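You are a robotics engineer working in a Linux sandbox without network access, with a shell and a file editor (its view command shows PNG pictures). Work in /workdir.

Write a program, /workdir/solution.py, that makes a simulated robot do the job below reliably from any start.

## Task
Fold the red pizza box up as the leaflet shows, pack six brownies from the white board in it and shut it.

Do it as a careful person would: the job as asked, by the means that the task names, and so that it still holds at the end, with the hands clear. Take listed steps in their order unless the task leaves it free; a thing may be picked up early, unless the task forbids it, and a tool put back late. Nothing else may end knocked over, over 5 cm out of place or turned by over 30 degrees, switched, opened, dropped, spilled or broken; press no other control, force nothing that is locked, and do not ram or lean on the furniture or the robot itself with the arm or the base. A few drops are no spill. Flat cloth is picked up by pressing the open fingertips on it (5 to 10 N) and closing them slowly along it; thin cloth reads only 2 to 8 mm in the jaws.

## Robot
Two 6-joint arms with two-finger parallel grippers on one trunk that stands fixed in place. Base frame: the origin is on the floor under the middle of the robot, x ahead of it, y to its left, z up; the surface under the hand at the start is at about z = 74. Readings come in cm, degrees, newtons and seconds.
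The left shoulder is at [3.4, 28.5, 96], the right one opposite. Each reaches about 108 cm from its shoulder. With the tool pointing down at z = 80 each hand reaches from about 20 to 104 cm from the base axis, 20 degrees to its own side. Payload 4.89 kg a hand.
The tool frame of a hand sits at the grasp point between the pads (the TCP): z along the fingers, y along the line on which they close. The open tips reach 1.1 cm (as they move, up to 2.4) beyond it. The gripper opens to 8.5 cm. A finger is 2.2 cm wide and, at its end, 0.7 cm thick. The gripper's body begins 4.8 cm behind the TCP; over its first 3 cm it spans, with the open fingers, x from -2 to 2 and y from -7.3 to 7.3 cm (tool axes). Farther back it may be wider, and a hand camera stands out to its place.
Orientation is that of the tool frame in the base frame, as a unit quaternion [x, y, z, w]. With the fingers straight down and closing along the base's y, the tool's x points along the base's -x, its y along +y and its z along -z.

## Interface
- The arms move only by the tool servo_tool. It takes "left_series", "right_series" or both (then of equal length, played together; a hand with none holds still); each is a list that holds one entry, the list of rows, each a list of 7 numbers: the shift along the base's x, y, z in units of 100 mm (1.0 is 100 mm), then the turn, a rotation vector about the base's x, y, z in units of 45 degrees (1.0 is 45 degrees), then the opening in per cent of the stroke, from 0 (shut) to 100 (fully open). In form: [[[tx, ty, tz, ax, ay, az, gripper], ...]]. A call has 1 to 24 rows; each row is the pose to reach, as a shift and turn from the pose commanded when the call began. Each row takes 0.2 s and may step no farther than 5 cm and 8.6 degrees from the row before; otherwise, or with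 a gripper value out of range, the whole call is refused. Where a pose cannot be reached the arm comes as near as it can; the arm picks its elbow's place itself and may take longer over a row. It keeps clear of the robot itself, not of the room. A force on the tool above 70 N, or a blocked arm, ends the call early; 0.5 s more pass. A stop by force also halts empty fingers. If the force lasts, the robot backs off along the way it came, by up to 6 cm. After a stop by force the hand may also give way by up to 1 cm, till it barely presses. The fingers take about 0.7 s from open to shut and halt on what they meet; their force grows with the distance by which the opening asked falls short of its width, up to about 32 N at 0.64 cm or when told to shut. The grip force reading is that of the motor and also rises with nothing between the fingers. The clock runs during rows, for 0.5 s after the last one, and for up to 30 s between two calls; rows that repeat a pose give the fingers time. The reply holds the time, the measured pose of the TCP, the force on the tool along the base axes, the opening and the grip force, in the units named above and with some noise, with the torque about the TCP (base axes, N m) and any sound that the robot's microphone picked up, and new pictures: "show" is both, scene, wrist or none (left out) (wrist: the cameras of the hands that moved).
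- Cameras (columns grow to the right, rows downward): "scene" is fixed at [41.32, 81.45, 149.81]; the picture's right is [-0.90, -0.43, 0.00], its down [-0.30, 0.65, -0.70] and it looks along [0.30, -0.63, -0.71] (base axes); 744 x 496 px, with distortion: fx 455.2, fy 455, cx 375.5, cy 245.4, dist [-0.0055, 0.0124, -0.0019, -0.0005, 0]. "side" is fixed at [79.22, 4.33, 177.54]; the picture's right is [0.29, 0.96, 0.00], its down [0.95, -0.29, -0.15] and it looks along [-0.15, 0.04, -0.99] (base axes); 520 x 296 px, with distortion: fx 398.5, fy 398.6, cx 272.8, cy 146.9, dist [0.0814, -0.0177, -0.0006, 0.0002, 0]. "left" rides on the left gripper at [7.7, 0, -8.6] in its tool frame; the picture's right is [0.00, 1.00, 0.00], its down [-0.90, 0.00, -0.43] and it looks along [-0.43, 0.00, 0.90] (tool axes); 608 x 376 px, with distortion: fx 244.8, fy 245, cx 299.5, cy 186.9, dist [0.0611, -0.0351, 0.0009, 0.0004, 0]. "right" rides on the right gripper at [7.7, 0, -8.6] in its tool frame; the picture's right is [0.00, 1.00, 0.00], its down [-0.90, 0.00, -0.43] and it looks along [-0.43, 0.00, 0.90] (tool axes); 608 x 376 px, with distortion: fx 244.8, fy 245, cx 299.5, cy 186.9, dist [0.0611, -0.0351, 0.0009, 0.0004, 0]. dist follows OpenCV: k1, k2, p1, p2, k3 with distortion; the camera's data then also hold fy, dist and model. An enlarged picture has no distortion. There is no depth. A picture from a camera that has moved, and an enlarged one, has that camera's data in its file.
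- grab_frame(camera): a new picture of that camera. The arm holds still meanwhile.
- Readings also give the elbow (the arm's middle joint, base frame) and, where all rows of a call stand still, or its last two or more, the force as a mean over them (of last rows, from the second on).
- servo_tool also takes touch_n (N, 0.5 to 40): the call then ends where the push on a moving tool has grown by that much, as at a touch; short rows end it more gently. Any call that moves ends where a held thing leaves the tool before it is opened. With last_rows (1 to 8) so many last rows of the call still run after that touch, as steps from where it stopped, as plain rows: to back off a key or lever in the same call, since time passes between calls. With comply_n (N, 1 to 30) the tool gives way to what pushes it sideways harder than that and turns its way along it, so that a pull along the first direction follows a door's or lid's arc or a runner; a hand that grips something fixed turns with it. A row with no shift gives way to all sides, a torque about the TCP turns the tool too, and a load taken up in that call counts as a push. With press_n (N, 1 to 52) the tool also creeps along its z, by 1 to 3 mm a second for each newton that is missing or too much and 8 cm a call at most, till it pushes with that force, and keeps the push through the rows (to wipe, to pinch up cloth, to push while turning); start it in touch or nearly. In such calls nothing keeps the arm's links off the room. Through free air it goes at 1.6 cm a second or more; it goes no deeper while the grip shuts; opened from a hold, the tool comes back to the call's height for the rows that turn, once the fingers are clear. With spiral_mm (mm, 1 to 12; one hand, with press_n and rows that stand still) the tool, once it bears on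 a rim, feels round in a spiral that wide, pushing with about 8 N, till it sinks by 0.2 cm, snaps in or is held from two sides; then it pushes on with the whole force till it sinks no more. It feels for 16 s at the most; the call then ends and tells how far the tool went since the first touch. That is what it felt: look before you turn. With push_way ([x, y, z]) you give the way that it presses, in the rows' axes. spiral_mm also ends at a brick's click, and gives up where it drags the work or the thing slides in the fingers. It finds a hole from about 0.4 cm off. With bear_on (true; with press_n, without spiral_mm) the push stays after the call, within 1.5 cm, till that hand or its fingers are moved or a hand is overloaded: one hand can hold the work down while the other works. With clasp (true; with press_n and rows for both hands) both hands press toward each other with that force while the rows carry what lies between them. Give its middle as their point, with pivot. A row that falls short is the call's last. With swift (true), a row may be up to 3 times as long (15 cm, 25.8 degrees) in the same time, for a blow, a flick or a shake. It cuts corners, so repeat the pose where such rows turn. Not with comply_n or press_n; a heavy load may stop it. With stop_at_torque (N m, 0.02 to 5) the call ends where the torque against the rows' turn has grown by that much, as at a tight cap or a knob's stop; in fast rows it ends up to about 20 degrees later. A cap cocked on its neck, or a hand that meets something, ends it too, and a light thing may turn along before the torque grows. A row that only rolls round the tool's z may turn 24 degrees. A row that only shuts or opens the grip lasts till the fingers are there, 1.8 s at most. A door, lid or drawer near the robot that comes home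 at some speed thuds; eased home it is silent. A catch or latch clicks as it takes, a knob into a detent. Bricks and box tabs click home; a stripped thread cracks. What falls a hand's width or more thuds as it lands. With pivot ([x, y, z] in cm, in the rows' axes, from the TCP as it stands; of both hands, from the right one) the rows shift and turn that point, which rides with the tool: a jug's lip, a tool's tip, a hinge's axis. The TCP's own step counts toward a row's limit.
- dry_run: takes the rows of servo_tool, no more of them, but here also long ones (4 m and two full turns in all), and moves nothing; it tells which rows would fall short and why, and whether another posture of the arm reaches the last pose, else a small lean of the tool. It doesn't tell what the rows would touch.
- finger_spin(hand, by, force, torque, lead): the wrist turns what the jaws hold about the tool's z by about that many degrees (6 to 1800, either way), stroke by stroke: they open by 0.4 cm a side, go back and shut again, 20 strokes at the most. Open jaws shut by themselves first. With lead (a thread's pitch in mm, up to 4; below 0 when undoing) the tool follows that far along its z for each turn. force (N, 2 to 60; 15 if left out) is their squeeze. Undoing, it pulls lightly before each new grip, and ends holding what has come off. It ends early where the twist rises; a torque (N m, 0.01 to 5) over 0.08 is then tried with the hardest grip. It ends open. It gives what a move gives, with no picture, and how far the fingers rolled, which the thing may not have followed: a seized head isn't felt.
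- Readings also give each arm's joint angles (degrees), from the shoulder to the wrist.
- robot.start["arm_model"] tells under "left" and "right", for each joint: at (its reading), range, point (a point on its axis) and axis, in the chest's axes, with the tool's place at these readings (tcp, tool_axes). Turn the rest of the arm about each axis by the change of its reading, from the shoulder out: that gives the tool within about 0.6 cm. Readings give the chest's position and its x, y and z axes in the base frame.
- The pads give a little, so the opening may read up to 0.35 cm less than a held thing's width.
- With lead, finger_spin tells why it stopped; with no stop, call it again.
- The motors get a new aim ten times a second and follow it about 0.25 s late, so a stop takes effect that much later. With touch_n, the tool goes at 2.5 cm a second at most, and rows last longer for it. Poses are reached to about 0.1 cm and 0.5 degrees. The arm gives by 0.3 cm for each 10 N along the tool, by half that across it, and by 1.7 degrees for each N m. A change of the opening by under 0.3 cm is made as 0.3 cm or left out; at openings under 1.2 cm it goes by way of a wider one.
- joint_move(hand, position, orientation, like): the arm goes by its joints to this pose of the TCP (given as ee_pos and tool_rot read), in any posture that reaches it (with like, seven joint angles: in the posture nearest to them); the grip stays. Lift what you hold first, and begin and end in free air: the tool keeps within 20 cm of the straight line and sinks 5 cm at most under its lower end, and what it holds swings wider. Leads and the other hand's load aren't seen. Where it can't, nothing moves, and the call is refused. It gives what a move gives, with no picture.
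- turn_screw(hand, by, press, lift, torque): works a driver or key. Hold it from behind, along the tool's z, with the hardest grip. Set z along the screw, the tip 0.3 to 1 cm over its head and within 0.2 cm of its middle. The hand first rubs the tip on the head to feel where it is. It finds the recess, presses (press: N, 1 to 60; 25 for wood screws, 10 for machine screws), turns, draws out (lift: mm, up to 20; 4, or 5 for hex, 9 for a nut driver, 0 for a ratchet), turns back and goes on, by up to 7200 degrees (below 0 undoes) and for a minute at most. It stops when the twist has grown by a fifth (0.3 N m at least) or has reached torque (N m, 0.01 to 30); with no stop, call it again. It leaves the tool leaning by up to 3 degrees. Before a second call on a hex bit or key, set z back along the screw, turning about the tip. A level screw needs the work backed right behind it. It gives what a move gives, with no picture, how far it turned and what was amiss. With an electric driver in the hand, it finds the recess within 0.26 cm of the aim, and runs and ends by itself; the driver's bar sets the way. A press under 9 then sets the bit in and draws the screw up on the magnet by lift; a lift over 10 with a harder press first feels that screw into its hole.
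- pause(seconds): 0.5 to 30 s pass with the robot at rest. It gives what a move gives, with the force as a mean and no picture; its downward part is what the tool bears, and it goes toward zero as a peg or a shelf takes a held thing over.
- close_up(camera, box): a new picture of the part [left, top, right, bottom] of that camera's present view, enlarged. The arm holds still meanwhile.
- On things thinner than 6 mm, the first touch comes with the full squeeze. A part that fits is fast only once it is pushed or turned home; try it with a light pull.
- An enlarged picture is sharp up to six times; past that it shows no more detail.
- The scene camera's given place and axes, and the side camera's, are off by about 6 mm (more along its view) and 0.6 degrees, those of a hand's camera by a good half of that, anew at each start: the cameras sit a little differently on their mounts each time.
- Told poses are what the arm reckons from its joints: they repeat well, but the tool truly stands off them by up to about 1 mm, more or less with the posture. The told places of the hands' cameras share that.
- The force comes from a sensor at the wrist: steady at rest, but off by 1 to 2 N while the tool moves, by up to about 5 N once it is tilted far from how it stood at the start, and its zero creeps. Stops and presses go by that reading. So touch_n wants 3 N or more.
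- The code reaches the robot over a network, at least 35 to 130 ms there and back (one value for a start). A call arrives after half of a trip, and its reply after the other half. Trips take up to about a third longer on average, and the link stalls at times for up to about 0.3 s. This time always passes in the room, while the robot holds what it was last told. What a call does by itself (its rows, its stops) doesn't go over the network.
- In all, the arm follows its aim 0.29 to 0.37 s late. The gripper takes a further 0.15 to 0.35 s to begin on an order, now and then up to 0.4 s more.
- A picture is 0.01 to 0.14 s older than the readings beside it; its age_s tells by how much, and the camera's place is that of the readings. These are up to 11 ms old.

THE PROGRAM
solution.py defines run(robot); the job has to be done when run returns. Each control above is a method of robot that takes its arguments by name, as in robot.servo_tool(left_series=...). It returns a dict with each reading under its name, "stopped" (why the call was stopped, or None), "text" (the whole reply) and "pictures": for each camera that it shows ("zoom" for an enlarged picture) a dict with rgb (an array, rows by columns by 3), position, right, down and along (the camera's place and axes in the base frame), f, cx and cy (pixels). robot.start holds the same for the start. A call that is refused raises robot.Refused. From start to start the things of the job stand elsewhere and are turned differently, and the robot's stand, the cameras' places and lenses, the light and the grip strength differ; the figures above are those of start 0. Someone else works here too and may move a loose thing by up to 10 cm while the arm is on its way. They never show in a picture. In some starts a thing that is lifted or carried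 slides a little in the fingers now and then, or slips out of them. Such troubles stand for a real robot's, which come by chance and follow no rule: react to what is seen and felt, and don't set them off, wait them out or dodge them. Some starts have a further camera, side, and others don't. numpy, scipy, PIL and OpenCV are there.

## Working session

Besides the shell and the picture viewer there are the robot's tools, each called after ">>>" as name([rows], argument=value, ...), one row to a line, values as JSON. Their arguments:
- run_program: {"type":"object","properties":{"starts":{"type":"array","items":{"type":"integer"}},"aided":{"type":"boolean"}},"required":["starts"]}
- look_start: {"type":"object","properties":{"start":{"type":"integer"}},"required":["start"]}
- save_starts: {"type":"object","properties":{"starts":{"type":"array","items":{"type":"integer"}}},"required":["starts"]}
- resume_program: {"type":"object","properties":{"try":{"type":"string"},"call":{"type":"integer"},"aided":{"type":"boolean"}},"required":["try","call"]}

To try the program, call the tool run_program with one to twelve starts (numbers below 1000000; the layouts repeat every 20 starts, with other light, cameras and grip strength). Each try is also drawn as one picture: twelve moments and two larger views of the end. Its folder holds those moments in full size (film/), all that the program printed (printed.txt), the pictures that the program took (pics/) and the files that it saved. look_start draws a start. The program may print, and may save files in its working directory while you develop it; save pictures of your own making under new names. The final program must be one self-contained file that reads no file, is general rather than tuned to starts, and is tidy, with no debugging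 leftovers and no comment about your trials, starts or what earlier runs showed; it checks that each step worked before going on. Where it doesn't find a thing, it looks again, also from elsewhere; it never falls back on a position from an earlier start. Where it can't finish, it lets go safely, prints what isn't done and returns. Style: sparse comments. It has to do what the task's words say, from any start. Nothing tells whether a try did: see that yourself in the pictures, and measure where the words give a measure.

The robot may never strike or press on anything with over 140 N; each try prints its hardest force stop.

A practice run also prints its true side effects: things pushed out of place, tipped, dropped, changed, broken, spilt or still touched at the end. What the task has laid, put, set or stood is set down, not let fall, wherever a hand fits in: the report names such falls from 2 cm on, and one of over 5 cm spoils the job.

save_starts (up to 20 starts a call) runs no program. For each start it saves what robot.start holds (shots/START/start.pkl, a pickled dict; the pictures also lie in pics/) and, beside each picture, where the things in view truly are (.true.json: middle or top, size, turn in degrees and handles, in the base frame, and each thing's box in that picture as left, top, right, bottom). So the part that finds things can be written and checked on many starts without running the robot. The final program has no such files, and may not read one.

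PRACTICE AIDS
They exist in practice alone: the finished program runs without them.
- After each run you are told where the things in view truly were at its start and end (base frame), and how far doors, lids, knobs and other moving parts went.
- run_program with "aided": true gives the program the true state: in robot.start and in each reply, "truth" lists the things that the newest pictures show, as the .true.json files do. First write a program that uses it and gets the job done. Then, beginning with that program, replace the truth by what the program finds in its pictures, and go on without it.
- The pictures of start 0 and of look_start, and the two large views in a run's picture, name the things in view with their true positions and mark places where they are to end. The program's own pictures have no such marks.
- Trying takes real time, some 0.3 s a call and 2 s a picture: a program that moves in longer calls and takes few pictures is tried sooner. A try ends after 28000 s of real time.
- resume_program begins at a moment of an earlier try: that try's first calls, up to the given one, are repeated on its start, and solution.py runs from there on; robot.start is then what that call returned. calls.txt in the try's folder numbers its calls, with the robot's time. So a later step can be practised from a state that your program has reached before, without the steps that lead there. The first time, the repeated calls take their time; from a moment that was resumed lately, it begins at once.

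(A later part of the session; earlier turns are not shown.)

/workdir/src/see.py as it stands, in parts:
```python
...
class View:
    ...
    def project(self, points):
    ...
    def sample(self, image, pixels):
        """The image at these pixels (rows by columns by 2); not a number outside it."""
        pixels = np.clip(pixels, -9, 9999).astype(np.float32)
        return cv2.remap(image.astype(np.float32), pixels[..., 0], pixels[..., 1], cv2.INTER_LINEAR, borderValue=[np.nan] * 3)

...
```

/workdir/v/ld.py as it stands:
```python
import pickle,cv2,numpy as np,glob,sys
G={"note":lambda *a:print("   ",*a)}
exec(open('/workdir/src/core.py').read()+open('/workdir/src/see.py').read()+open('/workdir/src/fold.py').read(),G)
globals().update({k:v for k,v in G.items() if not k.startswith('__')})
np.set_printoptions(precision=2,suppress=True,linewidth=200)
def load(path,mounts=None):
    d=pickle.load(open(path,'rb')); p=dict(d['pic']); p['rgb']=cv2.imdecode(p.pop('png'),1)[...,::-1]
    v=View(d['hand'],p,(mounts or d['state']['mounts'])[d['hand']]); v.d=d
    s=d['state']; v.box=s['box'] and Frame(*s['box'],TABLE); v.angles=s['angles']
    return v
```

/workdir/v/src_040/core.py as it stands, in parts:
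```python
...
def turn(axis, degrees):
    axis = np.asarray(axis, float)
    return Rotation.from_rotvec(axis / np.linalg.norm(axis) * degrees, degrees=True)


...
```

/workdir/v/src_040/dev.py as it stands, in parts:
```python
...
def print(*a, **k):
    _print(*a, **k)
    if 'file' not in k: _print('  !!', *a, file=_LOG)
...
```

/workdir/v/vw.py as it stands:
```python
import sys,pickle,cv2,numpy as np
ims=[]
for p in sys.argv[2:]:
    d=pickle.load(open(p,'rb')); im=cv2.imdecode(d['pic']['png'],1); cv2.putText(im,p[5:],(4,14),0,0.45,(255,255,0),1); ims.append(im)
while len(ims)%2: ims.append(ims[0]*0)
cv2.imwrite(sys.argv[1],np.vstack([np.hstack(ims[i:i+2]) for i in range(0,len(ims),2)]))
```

```bash
cd /workdir/v && for s in 18 12 7; do grep -B4 -A3 "left the tool" ../runs/041_start$s/log.txt | grep -v stock | cut -c1-140; echo; done; cat > t2.py <<'E'
from ld import *
for s,ns in ((18,(36,37,38,39,40,42,43,44)),):
    for n in ns:
        v=load(f'../runs/041_start{s}/view{n:03d}.pkl'); p,q,o=v.d['aim']['right']
        print(s,n,v.d['time'],p,round(o,2),[(t['centre'],t['yaw'],t['size']) for t in v.d['truth'] if t['name']=='brownie' and np.hypot(*(np.array(t['centre'][:2])-[46,-1]))<4])
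E
python3 t2.py; python3 vw.py a.png ../runs/041_start18/view0{36,38,40,43}.pkl
```

```text
378 look#37 r [46.   18.65] 0.2 q=96/104=0.92 d=0.05 err=[-0.1   0.05] 0.2 
    over 0.48100138 [45.94 -1.32 74.9 ] [ 0.02 -0.22  0.07] 4.5
384 brownie r tip=[ -0.13 -19.96   1.6 ] F=[-0.7  0.2  2.5] op=3.88 gf=19.4 oF=[0. 0. 1.] 
  !! brownie: stopped in row 2 (right hand): the held thing left the tool; the commanded pose is now the measured one
391 look#39 r [46.02 18.66] 0.2 q=95/104=0.91 d=0.05 err=[-0.08  0.06] 0.2 
    over 0.47024974 [45.97 -1.23 74.9 ] [ 0.02 -0.08  0.07] 4.5
--
404 look#42 r [46.02 18.66] 0.2 q=93/104=0.89 d=0.06 err=[-0.08  0.06] 0.2 
    over 0.49827302 [45.81 -1.2  74.9 ] [ 0.04 -0.15  0.07] 4.5
410 brownie r tip=[ -0.28 -19.8    1.54] F=[0.2 1.  0.3] op=3.76 gf=14.5 oF=[-0.  1.  0.] 
  !! brownie: stopped in row 2 (right hand): the held thing left the tool; the commanded pose is now the measured one
416 look#44 r [46.02 18.65] 0.2 q=95/105=0.90 d=0.06 err=[-0.08  0.05] 0.2 
    over 0.47632718 [45.88 -1.1  74.9 ] [ 0.06 -0.15  0.07] 4.5

399 look#44 r [57.19  4.69] -0.1 q=99/105=0.94 d=0.06 err=[-0.01 -0.11] -0.1 
    over 0.51815677 [ 64.55 -16.13  75.07] [ 0.95 -0.92  0.24] -3.0
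405 brownie r tip=[  7.38 -20.87   1.52] F=[-0.2  0.4  1.7] op=3.76 gf=17.9 oF=[ 0. -1.  1.] 
  !! brownie: stopped in row 2 (right hand): the held thing left the tool; the commanded pose is now the measured one
411 look#46 r [57.17  4.7 ] -0.2 q=100/105=0.95 d=0.06 err=[-0.03 -0.1 ] -0.2 
    over 0.61371744 [ 64.59 -16.22  74.9 ] [ 1.21 -0.93 -0.22] -3.0
--
492 look#67 r [57.19  4.65] -0.2 q=98/105=0.93 d=0.06 err=[-0.01 -0.15] -0.2 
    over 0.6531899 [ 55.94 -23.3   74.9 ] [-0.08 -0.18  0.07] -10.5
498 brownie r tip=[ -1.17 -27.98   1.56] F=[-0.7 -0.   0.3] op=3.96 gf=12.9 oF=[ 1. -0.  1.] 
  !! brownie: stopped in row 2 (right hand): the held thing left the tool; the commanded pose is now the measured one
505 look#69 r [57.22  4.71] -0.1 q=97/103=0.94 d=0.06 err=[ 0.02 -0.09] -0.1 
    over 0.6634563 [ 55.87 -23.33  74.9 ] [-0.12 -0.17  0.07] -10.5

443 look#47 r [52.08  5.8 ] -1.1 q=99/106=0.93 d=0.06 err=[-0.02  0.1 ] -0.1 
    over 0.40231174 [ 53.55 -14.05  75.07] [ 0.07 -0.3  -0.05] -15.0
451 brownie r tip=[  1.88 -19.78   1.56] F=[ 0.8 -0.5  0.6] op=3.44 gf=8.7 oF=[ 0. -0. -1.] 
  !! brownie: stopped in row 2 (right hand): the held thing left the tool; the commanded pose is now the measured one
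457 look#49 r [52.07  5.8 ] -1.1 q=95/104=0.91 d=0.06 err=[-0.03  0.1 ] -0.1 
    over 0.39363998 [ 53.72 -14.01  74.9 ] [ 0.07 -0.1   0.07] -16.5

18 36 373.0 [46.01 -1.21 79.92] 4.1 [([46.2, -1.2, 78.4], -175.0, [4.5, 4.5, 2.5])]
18 37 378.5 [44.07 10.61 93.06] 8.5 [([46.2, -1.2, 76.2], -175.0, [4.5, 4.5, 2.5])]
18 38 380.8 [45.93 -1.1  82.82] 6.2 [([46.2, -1.2, 76.2], -175.0, [4.5, 4.5, 2.5])]
18 39 390.6 [44.03 10.64 93.06] 8.5 [([46.2, -1.3, 76.2], -175.0, [4.5, 4.5, 2.5])]
18 40 392.8 [45.95 -1.16 82.82] 6.2 [([46.2, -1.3, 76.2], -175.0, [4.5, 4.5, 2.5])]
18 42 404.2 [44.05 10.65 93.06] 8.5 [([46.1, -1.2, 76.2], -175.0, [4.5, 4.5, 2.5])]
18 43 406.4 [45.77 -1.05 82.82] 6.2 [([46.1, -1.2, 76.2], -175.0, [4.5, 4.5, 2.5])]
18 44 416.0 [44.05 10.65 93.06] 8.5 [([46.1, -1.1, 76.2], -176.0, [4.5, 4.5, 2.5])]
```

View /workdir/v/a.png

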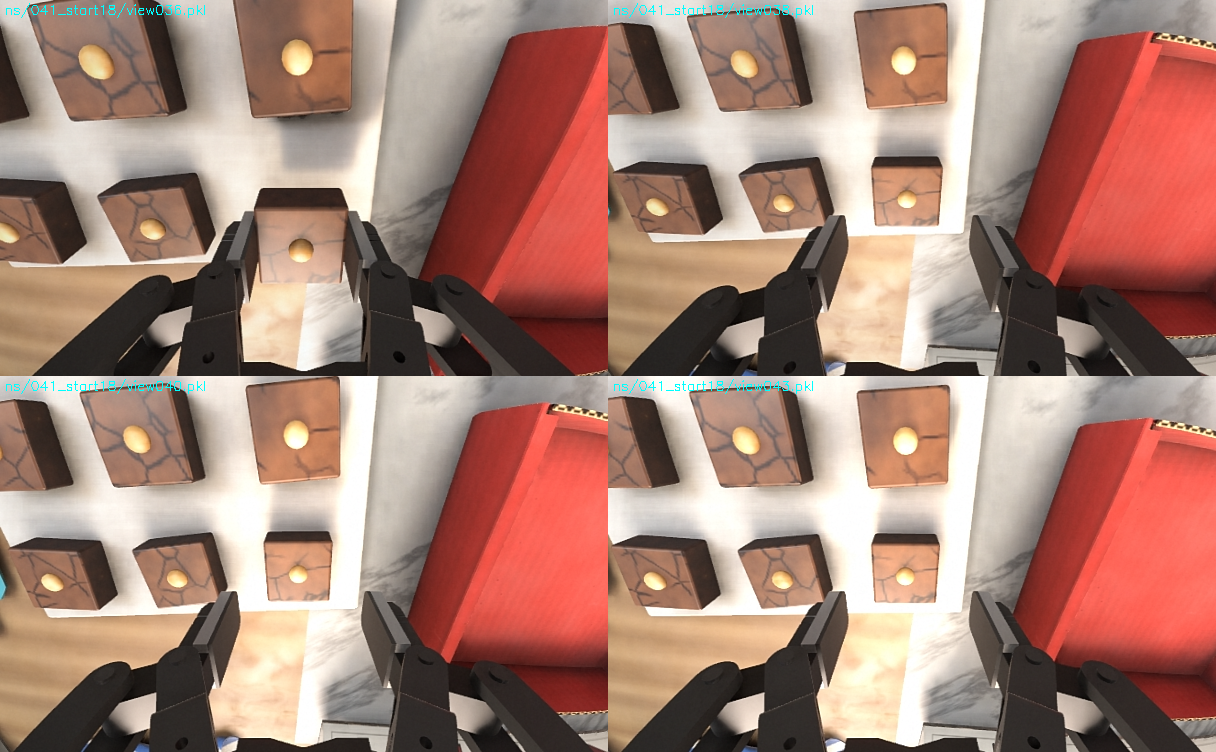

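```bash
cd /workdir/v && cat > t2.py <<'E'
from ld import *
ims=[]
for s,ns in ((18,(35,38,40,43,45,48)),(7,(48,50,53)),(12,(45,47,68,70))):
    for n in ns:
        v=load(f'../runs/041_start{s}/view{n:03d}.pkl'); p,q,o=v.d['aim']['right']
        if abs(o-6.2)>0.01: print('skip',s,n); continue
        bs=[t for t in v.d['truth'] if t['name']=='brownie']; t=min(bs,key=lambda t:np.hypot(*(np.array(t['centre'][:2])-p[:2])))
        tk=np.arange(-3.5,3.5,0.025); R=turn(Z,(t['yaw']+45)%90-45)
        g=np.stack([*np.meshgrid(tk,tk,indexing='ij'),np.zeros((len(tk),)*2)],-1)@R.as_matrix().T+[*t['centre'][:2],77.5]
        im=np.nan_to_num(v.sample(v.picture['rgb'],v.project(g))).astype(np.uint8)[...,::-1].copy()
        cv2.putText(im,f'{s}/{n}',(4,14),0,0.5,(255,0,0),1); ims.append(im)
        row=im[150:190].astype(float).mean(0)[:,2]-im[150:190].astype(float).mean(0)[:,0]; row=row>0.5*np.median(row[100:180])
        k=140
        a=k
        while row[a]: a-=1
        while k<279 and row[k]: k+=1
        print(s,n,(k-a)*0.025)
while len(ims)%5: ims.append(ims[0]*0)
cv2.imwrite('a.png',np.vstack([np.hstack(ims[i:i+5]) for i in range(0,len(ims),5)]))
E
python3 t2.py; grep -n -E "^(2[2-5][0-9]) " ../runs/041_start18/calls.txt | sed -n 1,32p | tr '\n' ';'
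```

```text
18 35 4.325
18 38 4.3500000000000005
18 40 4.175
18 43 4.175
18 45 4.2
18 48 4.175
7 48 5.575
7 50 5.4750000000000005
skip 7 53
12 45 6.825
12 47 6.75
12 68 6.550000000000001
12 70 4.8500000000000005
220:220 399.1 s servo_tool;221:221 399.2 s grab_frame;222:222 400.2 s servo_tool;223:223 401.5 s servo_tool;224:224 402.5 s servo_tool;225:225 404.2 s servo_tool;226:226 404.3 s grab_frame;227:227 406.4 s servo_tool;228:228 406.5 s grab_frame;229:229 409.0 s servo_tool;230:230 410.1 s servo_tool;231:231 411.1 s servo_tool;232:232 412.0 s servo_tool;233:233 413.4 s servo_tool;234:234 414.3 s servo_tool;235:235 416.0 s servo_tool;236:236 416.1 s grab_frame;237:237 418.3 s servo_tool;238:238 418.4 s grab_frame;239:239 420.8 s servo_tool;240:240 422.6 s servo_tool;241:241 423.6 s servo_tool;242:242 424.8 s servo_tool;243:243 424.9 s grab_frame;244:244 425.8 s servo_tool;245:245 427.1 s servo_tool;246:246 428.1 s servo_tool;247:247 429.9 s servo_tool;248:248 430.0 s grab_frame;249:249 432.1 s servo_tool;250:250 432.2 s grab_frame;251:251 434.7 s servo_tool;
```

View /workdir/v/a.png

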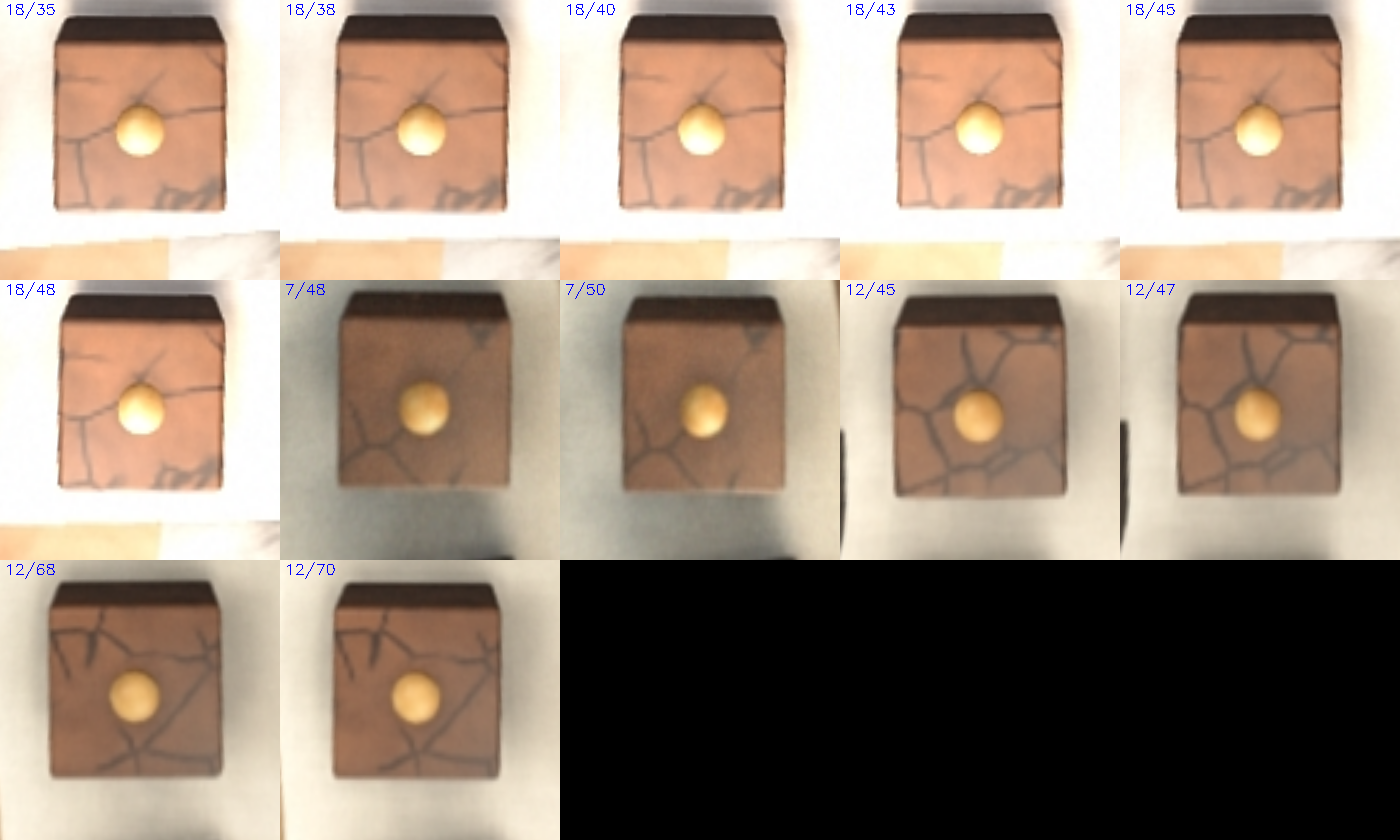

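```bash
cd /workdir && ls && wc -l src/*.py && cat b.sh && cat src/core.py
```

```text
__pycache__
b.sh
geo.py
mont.py
pics
poses.pkl
runs
shots
show.sh
solution.py
src
start0
v
  184 src/core.py
   63 src/dev.py
   31 src/e1.py
   25 src/e2.py
   25 src/e3.py
   35 src/e4.py
   38 src/e5.py
   31 src/e6.py
   31 src/e7.py
  771 src/fold.py
    1 src/m0.py
   69 src/m1.py
   13 src/m2.py
   40 src/m3.py
   18 src/p1.py
   68 src/rig0.py
  327 src/see.py
 1770 total
#!/bin/bash
cd /workdir; cat src/core.py $(ls src/see.py 2>/dev/null) src/fold.py $(ls src/fold2.py 2>/dev/null) src/dev.py src/$1.py > solution.py; python3 -m py_compile solution.py; date
import re
from collections import namedtuple

import cv2
import numpy as np
from scipy.spatial.transform import Rotation

X, Y, Z = np.eye(3)
HANDS = ('left', 'right')
STROKE = 8.5
PAD = 0.68          # thickness of a finger's end
CARD = 0.3


class Failed(Exception):
    pass


def turn(axis, degrees):
    axis = np.asarray(axis, float)
    return Rotation.from_rotvec(axis / np.linalg.norm(axis) * degrees, degrees=True)


def cosd(a):
    return np.cos(np.radians(a))


def sind(a):
    return np.sin(np.radians(a))


def upright(closing, toward=None, lean=0.0):
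    """Fingers down, closing along a level direction, the hand leaning toward another."""
    q = Rotation.from_matrix(np.column_stack([np.cross(closing, -Z), closing, -Z]))
    return turn(np.cross(Z, toward), lean) * q if lean else q


def tip_reach(opening):
    """How far the fingertips stand beyond the TCP."""
    return np.sqrt(5.7 ** 2 - (opening / 2 - 0.55) ** 2) - 3.28


def pose(point, q, opening=0.0, side=0.0):
    """The pose that puts the fingertips' end, `side` cm along the closing line, at a point."""
    return np.asarray(point) - q.apply([0, side, tip_reach(opening)]), q, opening


def steps(start, end, step=4.5, angle=8.2):
    (p0, q0, _), (p1, q1, opening) = start, end
    swing = (q1 * q0.inv()).as_rotvec(degrees=True)
    n = int(max(np.linalg.norm(p1 - p0) / step, np.linalg.norm(swing) / angle)) + 1
    return [(p0 + (p1 - p0) * k / n, Rotation.from_rotvec(swing * k / n, degrees=True) * q0, opening)
            for k in range(1, n + 1)]


class Arms:
    """Absolute poses (position, rotation, opening) on top of the robot's relative rows."""

    def __init__(self, robot):
        self.robot, self.reading = robot, robot.start
        self.aim = {h: (*self.unloaded(h), min(self.opening(h), STROKE)) for h in HANDS}
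        self.unsure = set(HANDS)
        self.carrying, self.clicks = False, 0

    def measured(self, hand):
        return (np.array(self.reading[hand + '_ee_pos'], float),
                Rotation.from_quat(self.reading[hand + '_tool_rot']))

    def unloaded(self, hand):
        """The pose that the arm is told: the measured one less what it gives under its load."""
        (p, q), force = self.measured(hand), self.force(hand)
        if np.linalg.norm(force) < 4:
            return p, q
        along = q.apply(Z)
        twist = Rotation.from_rotvec(-1.7 * np.array(self.reading[hand + '_torque']), degrees=True)
        return p - 0.015 * (force + (force @ along) * along), twist * q

    def opening(self, hand):
        return self.reading[hand + '_opening']

    def force(self, hand):
        return np.array(self.reading[hand + '_force'], float)

    def tip(self, hand, side=0.0):
        p, q = self.measured(hand)
        return p + q.apply([0, side, tip_reach(self.aim[hand][2])])

    def route(self, hand, poses, step=4.5):
        rows, last = [], self.aim[hand]
        for target in poses:
            rows += steps(last, target, step)
            last = target
        return rows

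    def play(self, paths, **options):
        """Runs rows for one hand or both; tells whether a touch ended them."""
        while paths:
            done, series, ends = min(24, max(map(len, paths.values()))), {}, {}
            for hand, rows in paths.items():
                part = [rows[min(k, len(rows) - 1)] for k in range(done)]
                p0, q0, _ = self.aim[hand]
                series[hand + '_series'] = [[
                    [*map(float, (p - p0) / 10), *map(float, (q * q0.inv()).as_rotvec(degrees=True) / 45),
                     float(np.clip(opening / STROKE * 100, 0, 100))] for p, q, opening in part]]
                ends[hand] = part[-1]
            self.reading = self.robot.servo_tool(**series, **options)
            self.clicks += sum(line.count('click') for line in self.reading['text'].splitlines() if 'heard' in line)
            stopped = self.reading['stopped']
            self.aim.update(ends)
            if stopped or 'press_n' in options:
                self.unsure.update(HANDS if stopped else ends)
            self.catch_up(ends)
            if stopped and 'left the tool' in stopped and not self.carrying:
                # empty fingers that slide off the card are reported like this too
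                row = re.search(r'row (\d+)', stopped)
                done = int(row.group(1)) - 1 if row else 0
            elif stopped and 'touch_n' in options and 'left the tool' not in stopped:
                return True
            elif stopped:
                raise Failed(stopped)
            if done >= max(map(len, paths.values())):
                break
            paths = {hand: self.route(hand, rows[min(done, len(rows) - 1):]) for hand, rows in paths.items()}
        return False

    def catch_up(self, moved):
        """Takes over where the arms are really told to be, after a stop, a press or a pose out of reach."""
        for hand in HANDS:
            free = np.linalg.norm(self.force(hand)) < 4
            short = hand in moved and free and np.linalg.norm(self.measured(hand)[0] - self.aim[hand][0]) > 0.45
            if short and hand not in self.unsure:
                self.wait(0.5)
                short = np.linalg.norm(self.measured(hand)[0] - self.aim[hand][0]) > 0.45
                note('SHORT' if short else 'late', hand, self.reading['time'], self.measured(hand)[0] - self.aim[hand][0], self.aim[hand][0])
            if short or hand in self.unsure:
                self.aim[hand] = (*self.unloaded(hand), self.aim[hand][2])
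            if free:
                self.unsure.discard(hand)

    def together(self, *stations):
        """Both hands go through these pairs of poses, in step."""
        paths, last = {hand: [] for hand in HANDS}, self.aim
        for station in stations:
            parts = {hand: steps(last[hand], station[hand]) for hand in HANDS}
            count = max(map(len, parts.values()))
            for hand in HANDS:
                paths[hand] += parts[hand] + parts[hand][-1:] * (count - len(parts[hand]))
            last = station
        self.play(paths)

    def grip(self, hand, opening):
        self.play({hand: [(*self.aim[hand][:2], opening)]})

    def press(self, hand, newtons, rows, **options):
        self.play({hand: [self.aim[hand]] * rows}, press_n=newtons, push_way=[0, 0, -1], **options)

    def move(self, hand, *poses, step=4.5, **options):
        return self.play({hand: self.route(hand, poses, step)}, **options)

    def shifted(self, hand, by):
        p, q, opening = self.aim[hand]
        return p + by, q, opening

    def wait(self, seconds):
        self.reading = self.robot.pause(seconds=seconds)


class Frame:
    """The box: origin under the middle of its floor, u across it, v toward the lid."""

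    def __init__(self, x, y, yaw, z):
        self.origin, self.yaw = np.array([x, y, z], float), yaw
        self.u, self.v = turn(Z, yaw).apply([X, Y])

    def at(self, u, v, z=0.0):
        return self.origin + u * self.u + v * self.v + z * Z

    def local(self, point):
        return (np.asarray(point) - self.origin) @ np.column_stack([self.u, self.v, Z])


    def apart(self, other):
        """How far the corners of the floor lie from those of another frame, at most."""
        return max(np.linalg.norm(self.at(u, v) - other.at(u, v)) for u in (-10, 10) for v in (-10, 10))
```

```bash
cd /workdir && sed -n 1,420p src/fold.py
```

```text
SHOULDER = {'left': np.array([6, 42, 96]), 'right': np.array([6, -42, 96])}
SIDES = {-1: 'near', 1: 'far'}
LEAN = 15
FINGER = np.array([(0, 0), (0, 0.65), (0.42, 0.65), (0.67, 1.1), (0.67, 3.7)])  # its back: out and up from the tip
LATCHED = {'front': 89.5, 'top': 92.5, 'inner': 87.0, 'near wall': 89.5, 'far wall': 89.5,
           'near front ear': 90.0, 'far front ear': 90.0}
SHUT = {'back': 90.0, 'lid': 91.0, 'near wing': 88.0, 'far wing': 88.0}
SLOTS = [(u, v) for v in (4.0, -2.9) for u in (5.4, 0.0, -5.4)]
SQUEEZE, WIDE = 4.1, 6.2

Spot = namedtuple('Spot', 'hand u v height yaw')  # where a hand looks from, in the box's frame
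OVER_BACK, OVER_FRONT = Spot('left', 0, 16, 22, -90), Spot('right', 0, -14, 18, 0)
OVER_LID, OVER_FLAP = Spot('left', 0, 31, 22, -90), Spot('left', 0, 32, 20, 0)
OVER_FLOOR, OVER_TOP = Spot('right', -2, -8, 18, 0), Spot('left', -2, 8, 24, 0)


def finger_on_flap(angle, length, radius, lean):
    """Where the tip's leading edge is (outward and up from the crease) when the finger backs a flap."""
    along, normal = np.array([cosd(angle), sind(angle)]), np.array([sind(angle), -cosd(angle)])
    shape = np.concatenate([np.linspace(a, b, 12) for a, b in zip(FINGER, FINGER[1:])])
    shape = shape[:, :1] * [-cosd(lean), sind(lean)] + shape[:, 1:] * [sind(lean), cosd(lean)]
    if angle > 150 + lean:
        shape = shape[:1]
    near = shape[radius + shape @ along <= length]
    tip = radius * along + (CARD / 2 - (near @ normal).min()) * normal
    return tip + max(0, 0.15 - tip[1]) * np.array([sind(lean) / cosd(lean), 1])


def most_lean(tip, toward, lean):
    """The lean, up to the wished one, at which the left wrist still keeps clear of its own arm."""
    while lean > -8 and np.hypot(*(tip + 29.5 * sind(lean) * toward - SHOULDER['left'])[:2]) < 27.4:
        lean -= 1
    return lean


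class Job:
    def __init__(self, robot):
        self.robot, self.arms = robot, Arms(robot)
        self.mounts = {hand: np.zeros(6) for hand in HANDS}
        self.box, self.angles, self.fixed = None, dict.fromkeys(CREASES, 0.0), {}
        self.edge = self.board = self.board_reach = self.holder = None
        self.overviews = []

    # Looking

    def view(self, hand):
        return View(hand, self.robot.grab_frame(camera=hand)['pictures'][hand], self.mounts[hand])

    def locate(self, view, *creases, share=0.55):
        """Updates the box's place and folds from a picture, these creases afresh; tells whether it could."""
        unknown = [name for crease in creases for name in family(crease)]
        springy = [name for name in CREASES if (self.angles[name] or name in creases) and name not in self.fixed]
        matches = []
        for box in (self.box, search(view, self.box, self.angles, 13, range(-36, 37, 4))):
            if matches and box.apart(matches[0].box) < 1.5:
                break
            angles = self.angles
            if creases:
                rough = fit([view], box, angles, [name for name in springy if name not in unknown], ignored=unknown)
                box, angles = rough.box, dict(rough.angles)
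                for crease in creases:
                    angles[crease] = scan(view, box, angles, crease)
            matches.append(fit([view], box, angles, springy, spans=(5, 3, 2) if creases else (14, 7, 3.5, 2)))
        best = max(matches, key=lambda match: match.agreeing)
        self.compare(view, best, creases)
        if best.agreeing < max(40, share * best.expected) or best.doubt > 0.5:
            return False
        self.box = best.box
        self.angles = {name: angle if angle > 3 else 0.0 for name, angle in best.angles.items()}
        return True

    def stance(self, spot):
        closing = turn(Z, self.box.yaw + spot.yaw).apply(Y)
        return pose(self.box.at(spot.u, spot.v, spot.height), upright(closing), STROKE)

    def look(self, spot, *creases):
        """Finds the box from this spot, or else from others near it."""
        away = 1 if spot.hand == 'left' else -1
        for du, dv, up in ((0, 0, 0), (-3, 4, 5), (3, 1, 9), (-6, 7, 12)):
            self.approach(spot.hand, self.stance(spot._replace(u=spot.u + du, v=spot.v + away * dv, height=spot.height + up)))
            view = self.view(spot.hand)
            if self.locate(view, *creases):
                return view
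        raise Failed('the box is not to be seen')

    def note_board(self, found):
        """Keeps the middle of the board and how far it reaches toward the box, going by its brownies."""
        found = [brownie for brownie in found if self.box.local(brownie.foot)[1] < -END_V]
        if len(found) >= 5:
            self.board = np.mean([brownie.foot for brownie in found], 0)
            self.board_reach = max(b.foot[1] + 4.5 * (abs(cosd(b.yaw)) + abs(sind(b.yaw))) for b in found)

    def survey(self):
        """Finds the blank and the board from high up."""
        arms, level = self.arms, TABLE + 34
        arms.together({hand: (np.append(p[:2], max(level, p[2])), q, opening) for hand, (p, q, opening) in arms.aim.items()})
        for dx, dy in ((0, 0), (10, -6), (-6, 8), (14, 8), (4, -14)):
            arms.together({hand: (np.array([44 + dx, y + dy, level]), upright(Y), STROKE) for hand, y in zip(HANDS, (28, -18))})
            left, right = map(self.view, HANDS)
            self.box = search(left, Frame(left.eye[0] + 20, left.eye[1], 0, TABLE), self.angles, 27, range(-60, 61, 4))
            if self.locate(left):
                self.note_board(brownies(right, right.eye + 20 * X, 32, TABLE + BOARD))
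                note('survey', self.board, self.board_reach)
                if self.board is not None:
                    self.overviews = [left, right]
                    return
        raise Failed('the flat box or the brownies are not to be seen')

    def calibrate(self):
        """Learns how the cameras sit on their mounts, and where the table ends, from three pairs of pictures."""
        pairs = [(Spot('left', -2, 14, 31, 0), Spot('right', -2, -26, 30, 0)),
                 (Spot('left', -2, 18, 25, -30), Spot('right', -2, -17, 23, 15)),
                 (Spot('left', -2, 22, 24, -80), Spot('right', -2, -14, 22, 80))]
        views = []
        for spots in pairs * 3:
            self.arms.together({spot.hand: self.stance(spot._replace(yaw=spot.yaw - self.box.yaw)) for spot in spots})
            before, pair = self.box, [self.view(hand) for hand in HANDS]
            if not self.locate(pair[0]):
                continue
            views = pair + (views if self.box.apart(before) < 1.6 else [])
            if len(views) >= 6:
                match = fit(views, self.box, self.angles, hands=HANDS, spans=(10, 5, 3, 2, 2))
                self.compare(pair[0], match, ())
                self.edge = table_edge(views + self.overviews)
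                note('edge', self.edge)
                if match.agreeing > 0.72 * match.expected and self.edge:
                    self.box, self.mounts = match.box, match.mounts
                    return
                views = pair
        raise Failed('the two cameras do not agree about the box and the table')

    # Holding and shifting the box

    def approach(self, hand, target, height=7):
        """Goes to a pose with the fingertips at least this high above the table on the way."""
        (p, q, opening), level = self.arms.aim[hand], TABLE + height + 2.4
        poses = [(np.append(p[:2], level), q, opening)] if p[2] < level - 0.5 else []
        if target[0][2] < level:
            poses.append((np.append(target[0][:2], level), *target[1:]))
        if poses or np.linalg.norm(target[0] - p) > 0.8 or (target[1] * q.inv()).magnitude() > 0.05 or opening != target[2]:
            self.arms.move(hand, *poses, target)

    def close_in(self, go, spot):
        """Brings a hand near the loose box, and again if the box was moved meanwhile."""
        for _ in range(4):
            before = self.box
            go()
            self.look(spot)
            if self.box.apart(before) < 1.2:
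                return
        raise Failed('the box does not stay in its place')

    def bear(self):
        """Lowers the holding hand onto the card and leaves it pressing there."""
        arms, (hand, newtons) = self.arms, self.holder
        if not arms.move(hand, arms.shifted(hand, -1.8 * Z), step=0.45, touch_n=5):
            raise Failed('no card under the holding hand')
        # pressing down, the arm stretches away from its shoulder; drawing it in a little undoes that
        stretch = (arms.aim[hand][0] - SHOULDER[hand]) * [1, 1, 0]
        stretch *= 0.012 * newtons / np.linalg.norm(stretch)
        rows = [arms.shifted(hand, -stretch * share) for share in (0.3, 0.6, 1, 1, 1, 1)]
        arms.play({hand: rows}, press_n=newtons, bear_on=True, push_way=[0, 0, -1])
        self.log('bear', hand)

    def hold(self, hand, v, newtons, lean, spot):
        """Pins the card to the table at a point of its middle line, while the other hand watches."""
        def above(height):
            away = self.box.v * (1 if hand == 'left' else -1)
            return pose(self.box.at(0, v, height + 0.9 * sind(lean)), upright(np.cross(away, Z), away, lean), 3.0)

        self.close_in(lambda: self.approach(hand, above(6.5)), spot)
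        self.arms.move(hand, above(6.5), above(1.2))
        self.holder = hand, newtons
        self.bear()
        self.look(spot)

    def lift_off(self, hand, height=7):
        """Lets go of any card and rises."""
        arms = self.arms
        if self.holder and self.holder[0] == hand:
            self.holder = None
        if arms.aim[hand][2] < 0.1 < arms.opening(hand):
            arms.grip(hand, 3.5)
        if arms.tip(hand)[2] < TABLE + height:
            arms.move(hand, arms.shifted(hand, (TABLE + height - arms.tip(hand)[2]) * Z), step=3)

    def drag(self, hand, goal):
        """Slides the box, which this hand holds by a wall, to another place."""
        arms, box = self.arms, self.box
        (p, q), swing = arms.measured(hand), turn(Z, goal.yaw - box.yaw)
        arms.move(hand, (p, q, 0.0), (goal.origin + swing.apply(p - box.origin), swing * q, 0.0), step=1.5)
        self.box = goal
        self.lift_off(hand)

    def shift_box(self, hand, goal, spot):
        """Takes the near wall in the left hand, or the front wall in the right, till the box stands at the goal."""
        for _ in range(3):
            box = self.box
            if box.apart(goal) < 1.8:
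                return
            if hand == 'left':
                lean = min(most_lean(place.at(-SIDE_U - 0.5, 4), -place.u, 10) for place in (box, goal))
                grip, q = box.at(-SIDE_U - 2.4 * sind(lean), 4, 2.4), upright(box.u, -box.u, lean)
            else:
                grip, q = box.at(0, -END_V + 0.3, 2.4), upright(box.v)
            self.approach(hand, pose(grip, q, 4.5))
            self.arms.move(hand, *[pose(grip, q, opening) for opening in (3, 1.5, 0, 0)])
            self.arms.grip(hand, 0)
            self.log('wall held', hand)
            if self.holder:
                self.lift_off(self.holder[0], 8)
            self.drag(hand, goal)
            self.look(spot)
        if self.box.apart(goal) > 4:
            raise Failed('the box cannot be slid to a free place')

    # Folding

    def fold(self, crease, enough, spot, work):
        """Works on a crease till the camera sees it folded far enough."""
        for attempt in range(4):
            try:
                if self.holder and self.arms.force(self.holder[0])[2] < 0.6 * self.holder[1]:
                    self.arms.move(self.holder[0], self.arms.shifted(self.holder[0], Z))
                    self.bear()
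                work(attempt)
            except Failed as trouble:
                print(f'{crease}: {trouble}')
                self.lift_off(spot.hand)
            self.look(spot, crease)
            if self.angles[crease] >= enough:
                return
        raise Failed(f'the crease "{crease}" would not fold')

    def lift_edge(self, hand, hinge, out, closing, length, push, lean):
        """Pushes on a flat flap's cut edge and carries it up by friction. Returns where the hinge is felt to be."""
        arms, side, angle, overhang = self.arms, -PAD * np.sign(closing @ out), 32, min(-3, lean)

        def finger(outward, up):
            return pose(hinge + outward * out + up * Z, upright(closing, out, overhang), side=side)

        self.approach(hand, finger(-1.6, 0.8))
        if not arms.move(hand, finger(-1.6, -0.5), step=0.25, touch_n=3):
            raise Failed('no card under the finger')
        # only a finger that rubs on the table catches the thin edge
        low, beside = arms.tip(hand, side)[2] - hinge[2] - CARD - 0.1, length + 0.9
        self.log('card', hand)
        arms.move(hand, finger(-1.6, 2.2), finger(beside, 2.2), finger(beside, 0.8), finger(beside, low + 0.3), finger(beside, low),
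                  *[finger(outward, low) for outward in np.linspace(beside, length - 0.2, 5)])
        self.log('table', hand)
        press = dict(press_n=push, push_way=[float(c) for c in -out])
        for _ in range(3):
            arms.play({hand: [arms.aim[hand]] * 4}, **press)
            self.log('edge', hand)
            if arms.force(hand) @ out > 0.8 * push or (arms.tip(hand, side) - hinge) @ out < length - 1.2:
                break
        if arms.force(hand) @ out < 0.6 * push:
            raise Failed('no edge to push on')
        start = arms.tip(hand, side) + arms.aim[hand][0] - arms.measured(hand)[0]
        rows = [pose(start + length * sind(a) * Z - out * length * (1 - cosd(a)),
                     upright(closing, out, np.interp(a, [0, 10, angle], [overhang, min(0, lean), lean])), side=side)
                for a in (1, 2.5, 4.5, 7, 10, 13, 16, 20, 24, 28, angle)]
        arms.play({hand: rows}, **press)
        self.log('risen', hand)
        tip = arms.tip(hand, side)
        height = min(tip[2] - hinge[2] + CARD / 2 * cosd(angle), length)
        felt = (tip - hinge) @ out - np.sqrt(length ** 2 - height ** 2)
        note('felt', felt, lean)
        if abs(felt) > 2.0 or arms.force(hand) @ out < 0.3 * push:
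            raise Failed('the edge slipped off the finger')
        return hinge + felt * out

    def crease(self, hand, hinge, out, closing, length, push, lean):
        """Carries a flat flap upright by its edge and lets it spring half way back. Returns the felt hinge."""
        hinge = self.lift_edge(hand, hinge, out, closing, length, push, lean)

        def on_edge(a, extra):
            r = length + extra
            point = hinge + (r * cosd(a) + CARD / 2 * sind(a) - 0.4) * out + (r * sind(a) - CARD / 2 * cosd(a)) * Z
            return pose(point, upright(closing, out, lean), side=-PAD * np.sign(closing @ out))

        self.arms.move(hand, *[on_edge(a, -0.25) for a in (42, 52, 62, 72, 82, 82)], on_edge(68, 0.6), on_edge(45, 1.3), on_edge(35, 2.0))
        return hinge

    def fold_flap(self, crease, hinge, out, closing, length, push, peak, seconds):
        """Bends a flap well past its mark with the back of a left finger, since it springs back."""
        arms, side = self.arms, -PAD * np.sign(closing @ out)
        lean = most_lean(hinge + (length + 0.9 + PAD) * out, out, LEAN)

        def finger(outward, up, lean):
            return pose(hinge + outward * out + up * Z, upright(closing, out, lean), side=side)

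        if self.angles[crease] < 22:
            hinge = self.crease('left', hinge, out, closing, length, push, lean)
        else:
            self.approach('left', finger(length + 0.9, 7, lean))
        angles = np.linspace(36, peak, int(peak / 10))
        leans = np.interp(angles, [50, 100, 135, 170], [lean, min(LEAN, lean + 8), min(LEAN, lean + 8), 2])
        arms.move('left', finger(length + 0.9, 0.6, lean),
                  *[finger(*finger_on_flap(a, length, length - 1.2, lean), lean) for a, lean in zip(angles, leans)])
        self.log('peak', 'left')
        arms.wait(seconds)
        arms.move('left', arms.shifted('left', (6.5 - arms.tip('left')[2] + hinge[2]) * Z), step=1.0)

    def fold_wall(self, sign):
        def work(_):
            box = self.box
            self.fold_flap(name, box.at(sign * SIDE_U, 1.0, CARD / 2), sign * box.u, box.u, WALL, 18, 133, 5)

        name = f'{SIDES[sign]} wall'
        self.fold(name, 66, OVER_BACK._replace(u=6 * sign), work)

    def bare_lid(self):
        """Nudges off the lid whatever hangs over it, so that it is not dragged along."""
        for _ in range(4):
            view = self.look(OVER_LID._replace(u=5))
            points, middle = hidden(view, self.box, self.angles), self.box.at(0, 27, CARD + 0.2)
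            note('hidden', len(points))
            if len(points) < 3:
                return
            way = (points.mean(0) - middle) * [1, 1, 0]
            way /= np.linalg.norm(way)
            reach, q = (points - middle) @ way, upright(np.cross(Z, way) * np.sign(way[0]))
            start, end = (pose(middle + r * way, q, 3.5) for r in (reach.min() - 4, reach.max() + 2.2))
            self.approach('left', start, 9)
            self.arms.move('left', end, step=1)
            self.log('nudged', 'left')
            self.arms.move('left', self.arms.shifted('left', 2 * Z - 3 * way))

    def work_place(self, gap):
        """Square to the table and near its edge, but not too near the robot, there is room for a hand on every side."""
        return Frame(max(self.edge + 13, 46.5), self.board_reach + gap, 0, TABLE)

    def fold_walls(self):
        self.hold('right', -3.5, 42, 30, OVER_BACK)
        self.bare_lid()
        self.fold_wall(-1)
        self.shift_box('left', self.work_place(25.2), OVER_BACK)
        if not self.holder:
            self.hold('right', -3.5, 42, 30, OVER_BACK)
        self.fold_wall(1)

    def fold_ear(self, su, sv, spot, peak, seconds, enough):
        """Sweeps the shut fingertips round the crease of the ear at this corner."""
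        def work(attempt):
            box, path = self.box, []
            lean = most_lean(box.at(su * 13.8, sv * 12.5), -box.u, 0)
            q = turn(box.v, -lean) * self.stance(spot)[1]
            for a in (-28, *np.linspace(0, peak + 4 * attempt, 11)):
                u = SIDE_U + np.interp(a, [0, 60], [1.0, 0.4]) - 3.8 * sind(a) + 1.45 * cosd(a)
                v = EAR_V + 3.8 * cosd(a) + 1.45 * sind(a)
                path.append(pose(box.at(su * u, sv * v, 2.4), q))
            self.approach(spot.hand, path[0])
            self.arms.move(spot.hand, *path[1:], *path[-1:] * (5 * seconds))
            self.log('ear', spot.hand)
            self.arms.move(spot.hand, path[-3], (path[-3][0] + 4.6 * Z, *path[-3][1:]))

        self.fold(f"{SIDES[su]} {'back' if sv > 0 else 'front'} ear", enough, spot, work)

    def fold_ears(self):
        for su in (1, -1):
            self.fold_ear(su, 1, OVER_BACK, 168, 3, 87)
        self.lift_off('right')
        self.approach('right', self.stance(OVER_FRONT))
        self.hold('left', 6.5, 36, 20, OVER_FRONT)
        for su in (1, -1):
            self.fold_ear(su, -1, OVER_FRONT, 140, 2, 64)

    def curl_inner_wall(self, _):
        box, length = self.box, 5.1
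        self.crease('right', box.at(0, -TOP_V - 0.3, CARD / 2), -box.v, box.v, length, 18, LEAN)
        self.angles['top'] = 6.0

    def lift_front_wall(self, _):
        """Pinches the curled inner wall and swings the front wall up by it."""
        arms, box, out = self.arms, self.box, -self.box.v
        hinge = box.at(0, -END_V, CARD / 2)

        def outer_finger(outward, up, opening):
            return pose(hinge + outward * out + up * Z, upright(box.v, out, LEAN), opening, -opening / 2)

        def pinching(wall, opening=0.0):
            inner = 75 + 0.28 * wall
            x, z = np.array([WALL, 0.65, 2.2]) @ [(cosd(a), sind(a)) for a in (wall, (wall + inner) / 2, inner)]
            return pose(hinge + x * out + (z - 0.3 * sind(wall)) * Z, upright(box.v, out, 90 - inner), opening)

        self.approach('right', outer_finger(10.8, 1.2, 6.0), 9)
        arms.move('right', outer_finger(8.5, 1.4, 6.0), outer_finger(7.2, 1.8, 4.5), outer_finger(6.5, 2.2, 2.5), pinching(0, 1.0), pinching(0))
        arms.grip('right', 0)
        self.log('pinched', 'right')
        arms.move('right', *map(pinching, np.linspace(0, 92, 13)))
        self.log('front up', 'right')
        p, q, opening = pinching(92, 3.0)
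        arms.move('right', *[(p, q, opening)] * 3, (p + 4 * Z, q, opening))

    def raise_front(self):
        self.fold('inner', 18, OVER_FRONT, self.curl_inner_wall)
        self.fold('front', 32, OVER_FRONT, self.lift_front_wall)

    def roll_inner_wall(self):
        """Rolls the inner wall over the ears, from hand to hand, and presses its tabs into the floor."""
        arms, box, out = self.arms, self.box, -self.box.v
        hinge = box.at(0, -END_V, CARD / 2)
        q = {'right': upright(-box.u, out, 30), 'left': upright(box.u, out, -30)}

        def finger(hand, u, outward, up):
            return pose(hinge + u * box.u + outward * out + up * Z, q[hand])

        def rolling(hand, a, radius, gap=0.0, eased=0.0):
            normal, width = np.array([cosd(a), sind(a)]), np.array([cosd(30), sind(30) * (1 if hand == 'left' else -1)])
            knee = np.array([eased - 0.65 * sind(a / 2), WALL + 0.65 * cosd(a / 2)])
            point = knee + radius * np.array([-sind(a), cosd(a)]) + (CARD / 2 + gap + 1.1 * abs(width @ normal)) * normal
            return finger(hand, 5 if hand == 'left' else -3.5, *point)

        def astride(opening, outward, up=2.4):
            return pose(hinge - 5 * box.u + outward * out + up * Z, upright(box.v, -box.u, 12), opening, -opening / 2)

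        def rolled(angles):
            return [rolling('left', a, np.interp(a, [90, 150], [4.0, 2.9]), eased=0.3) for a in angles]
```

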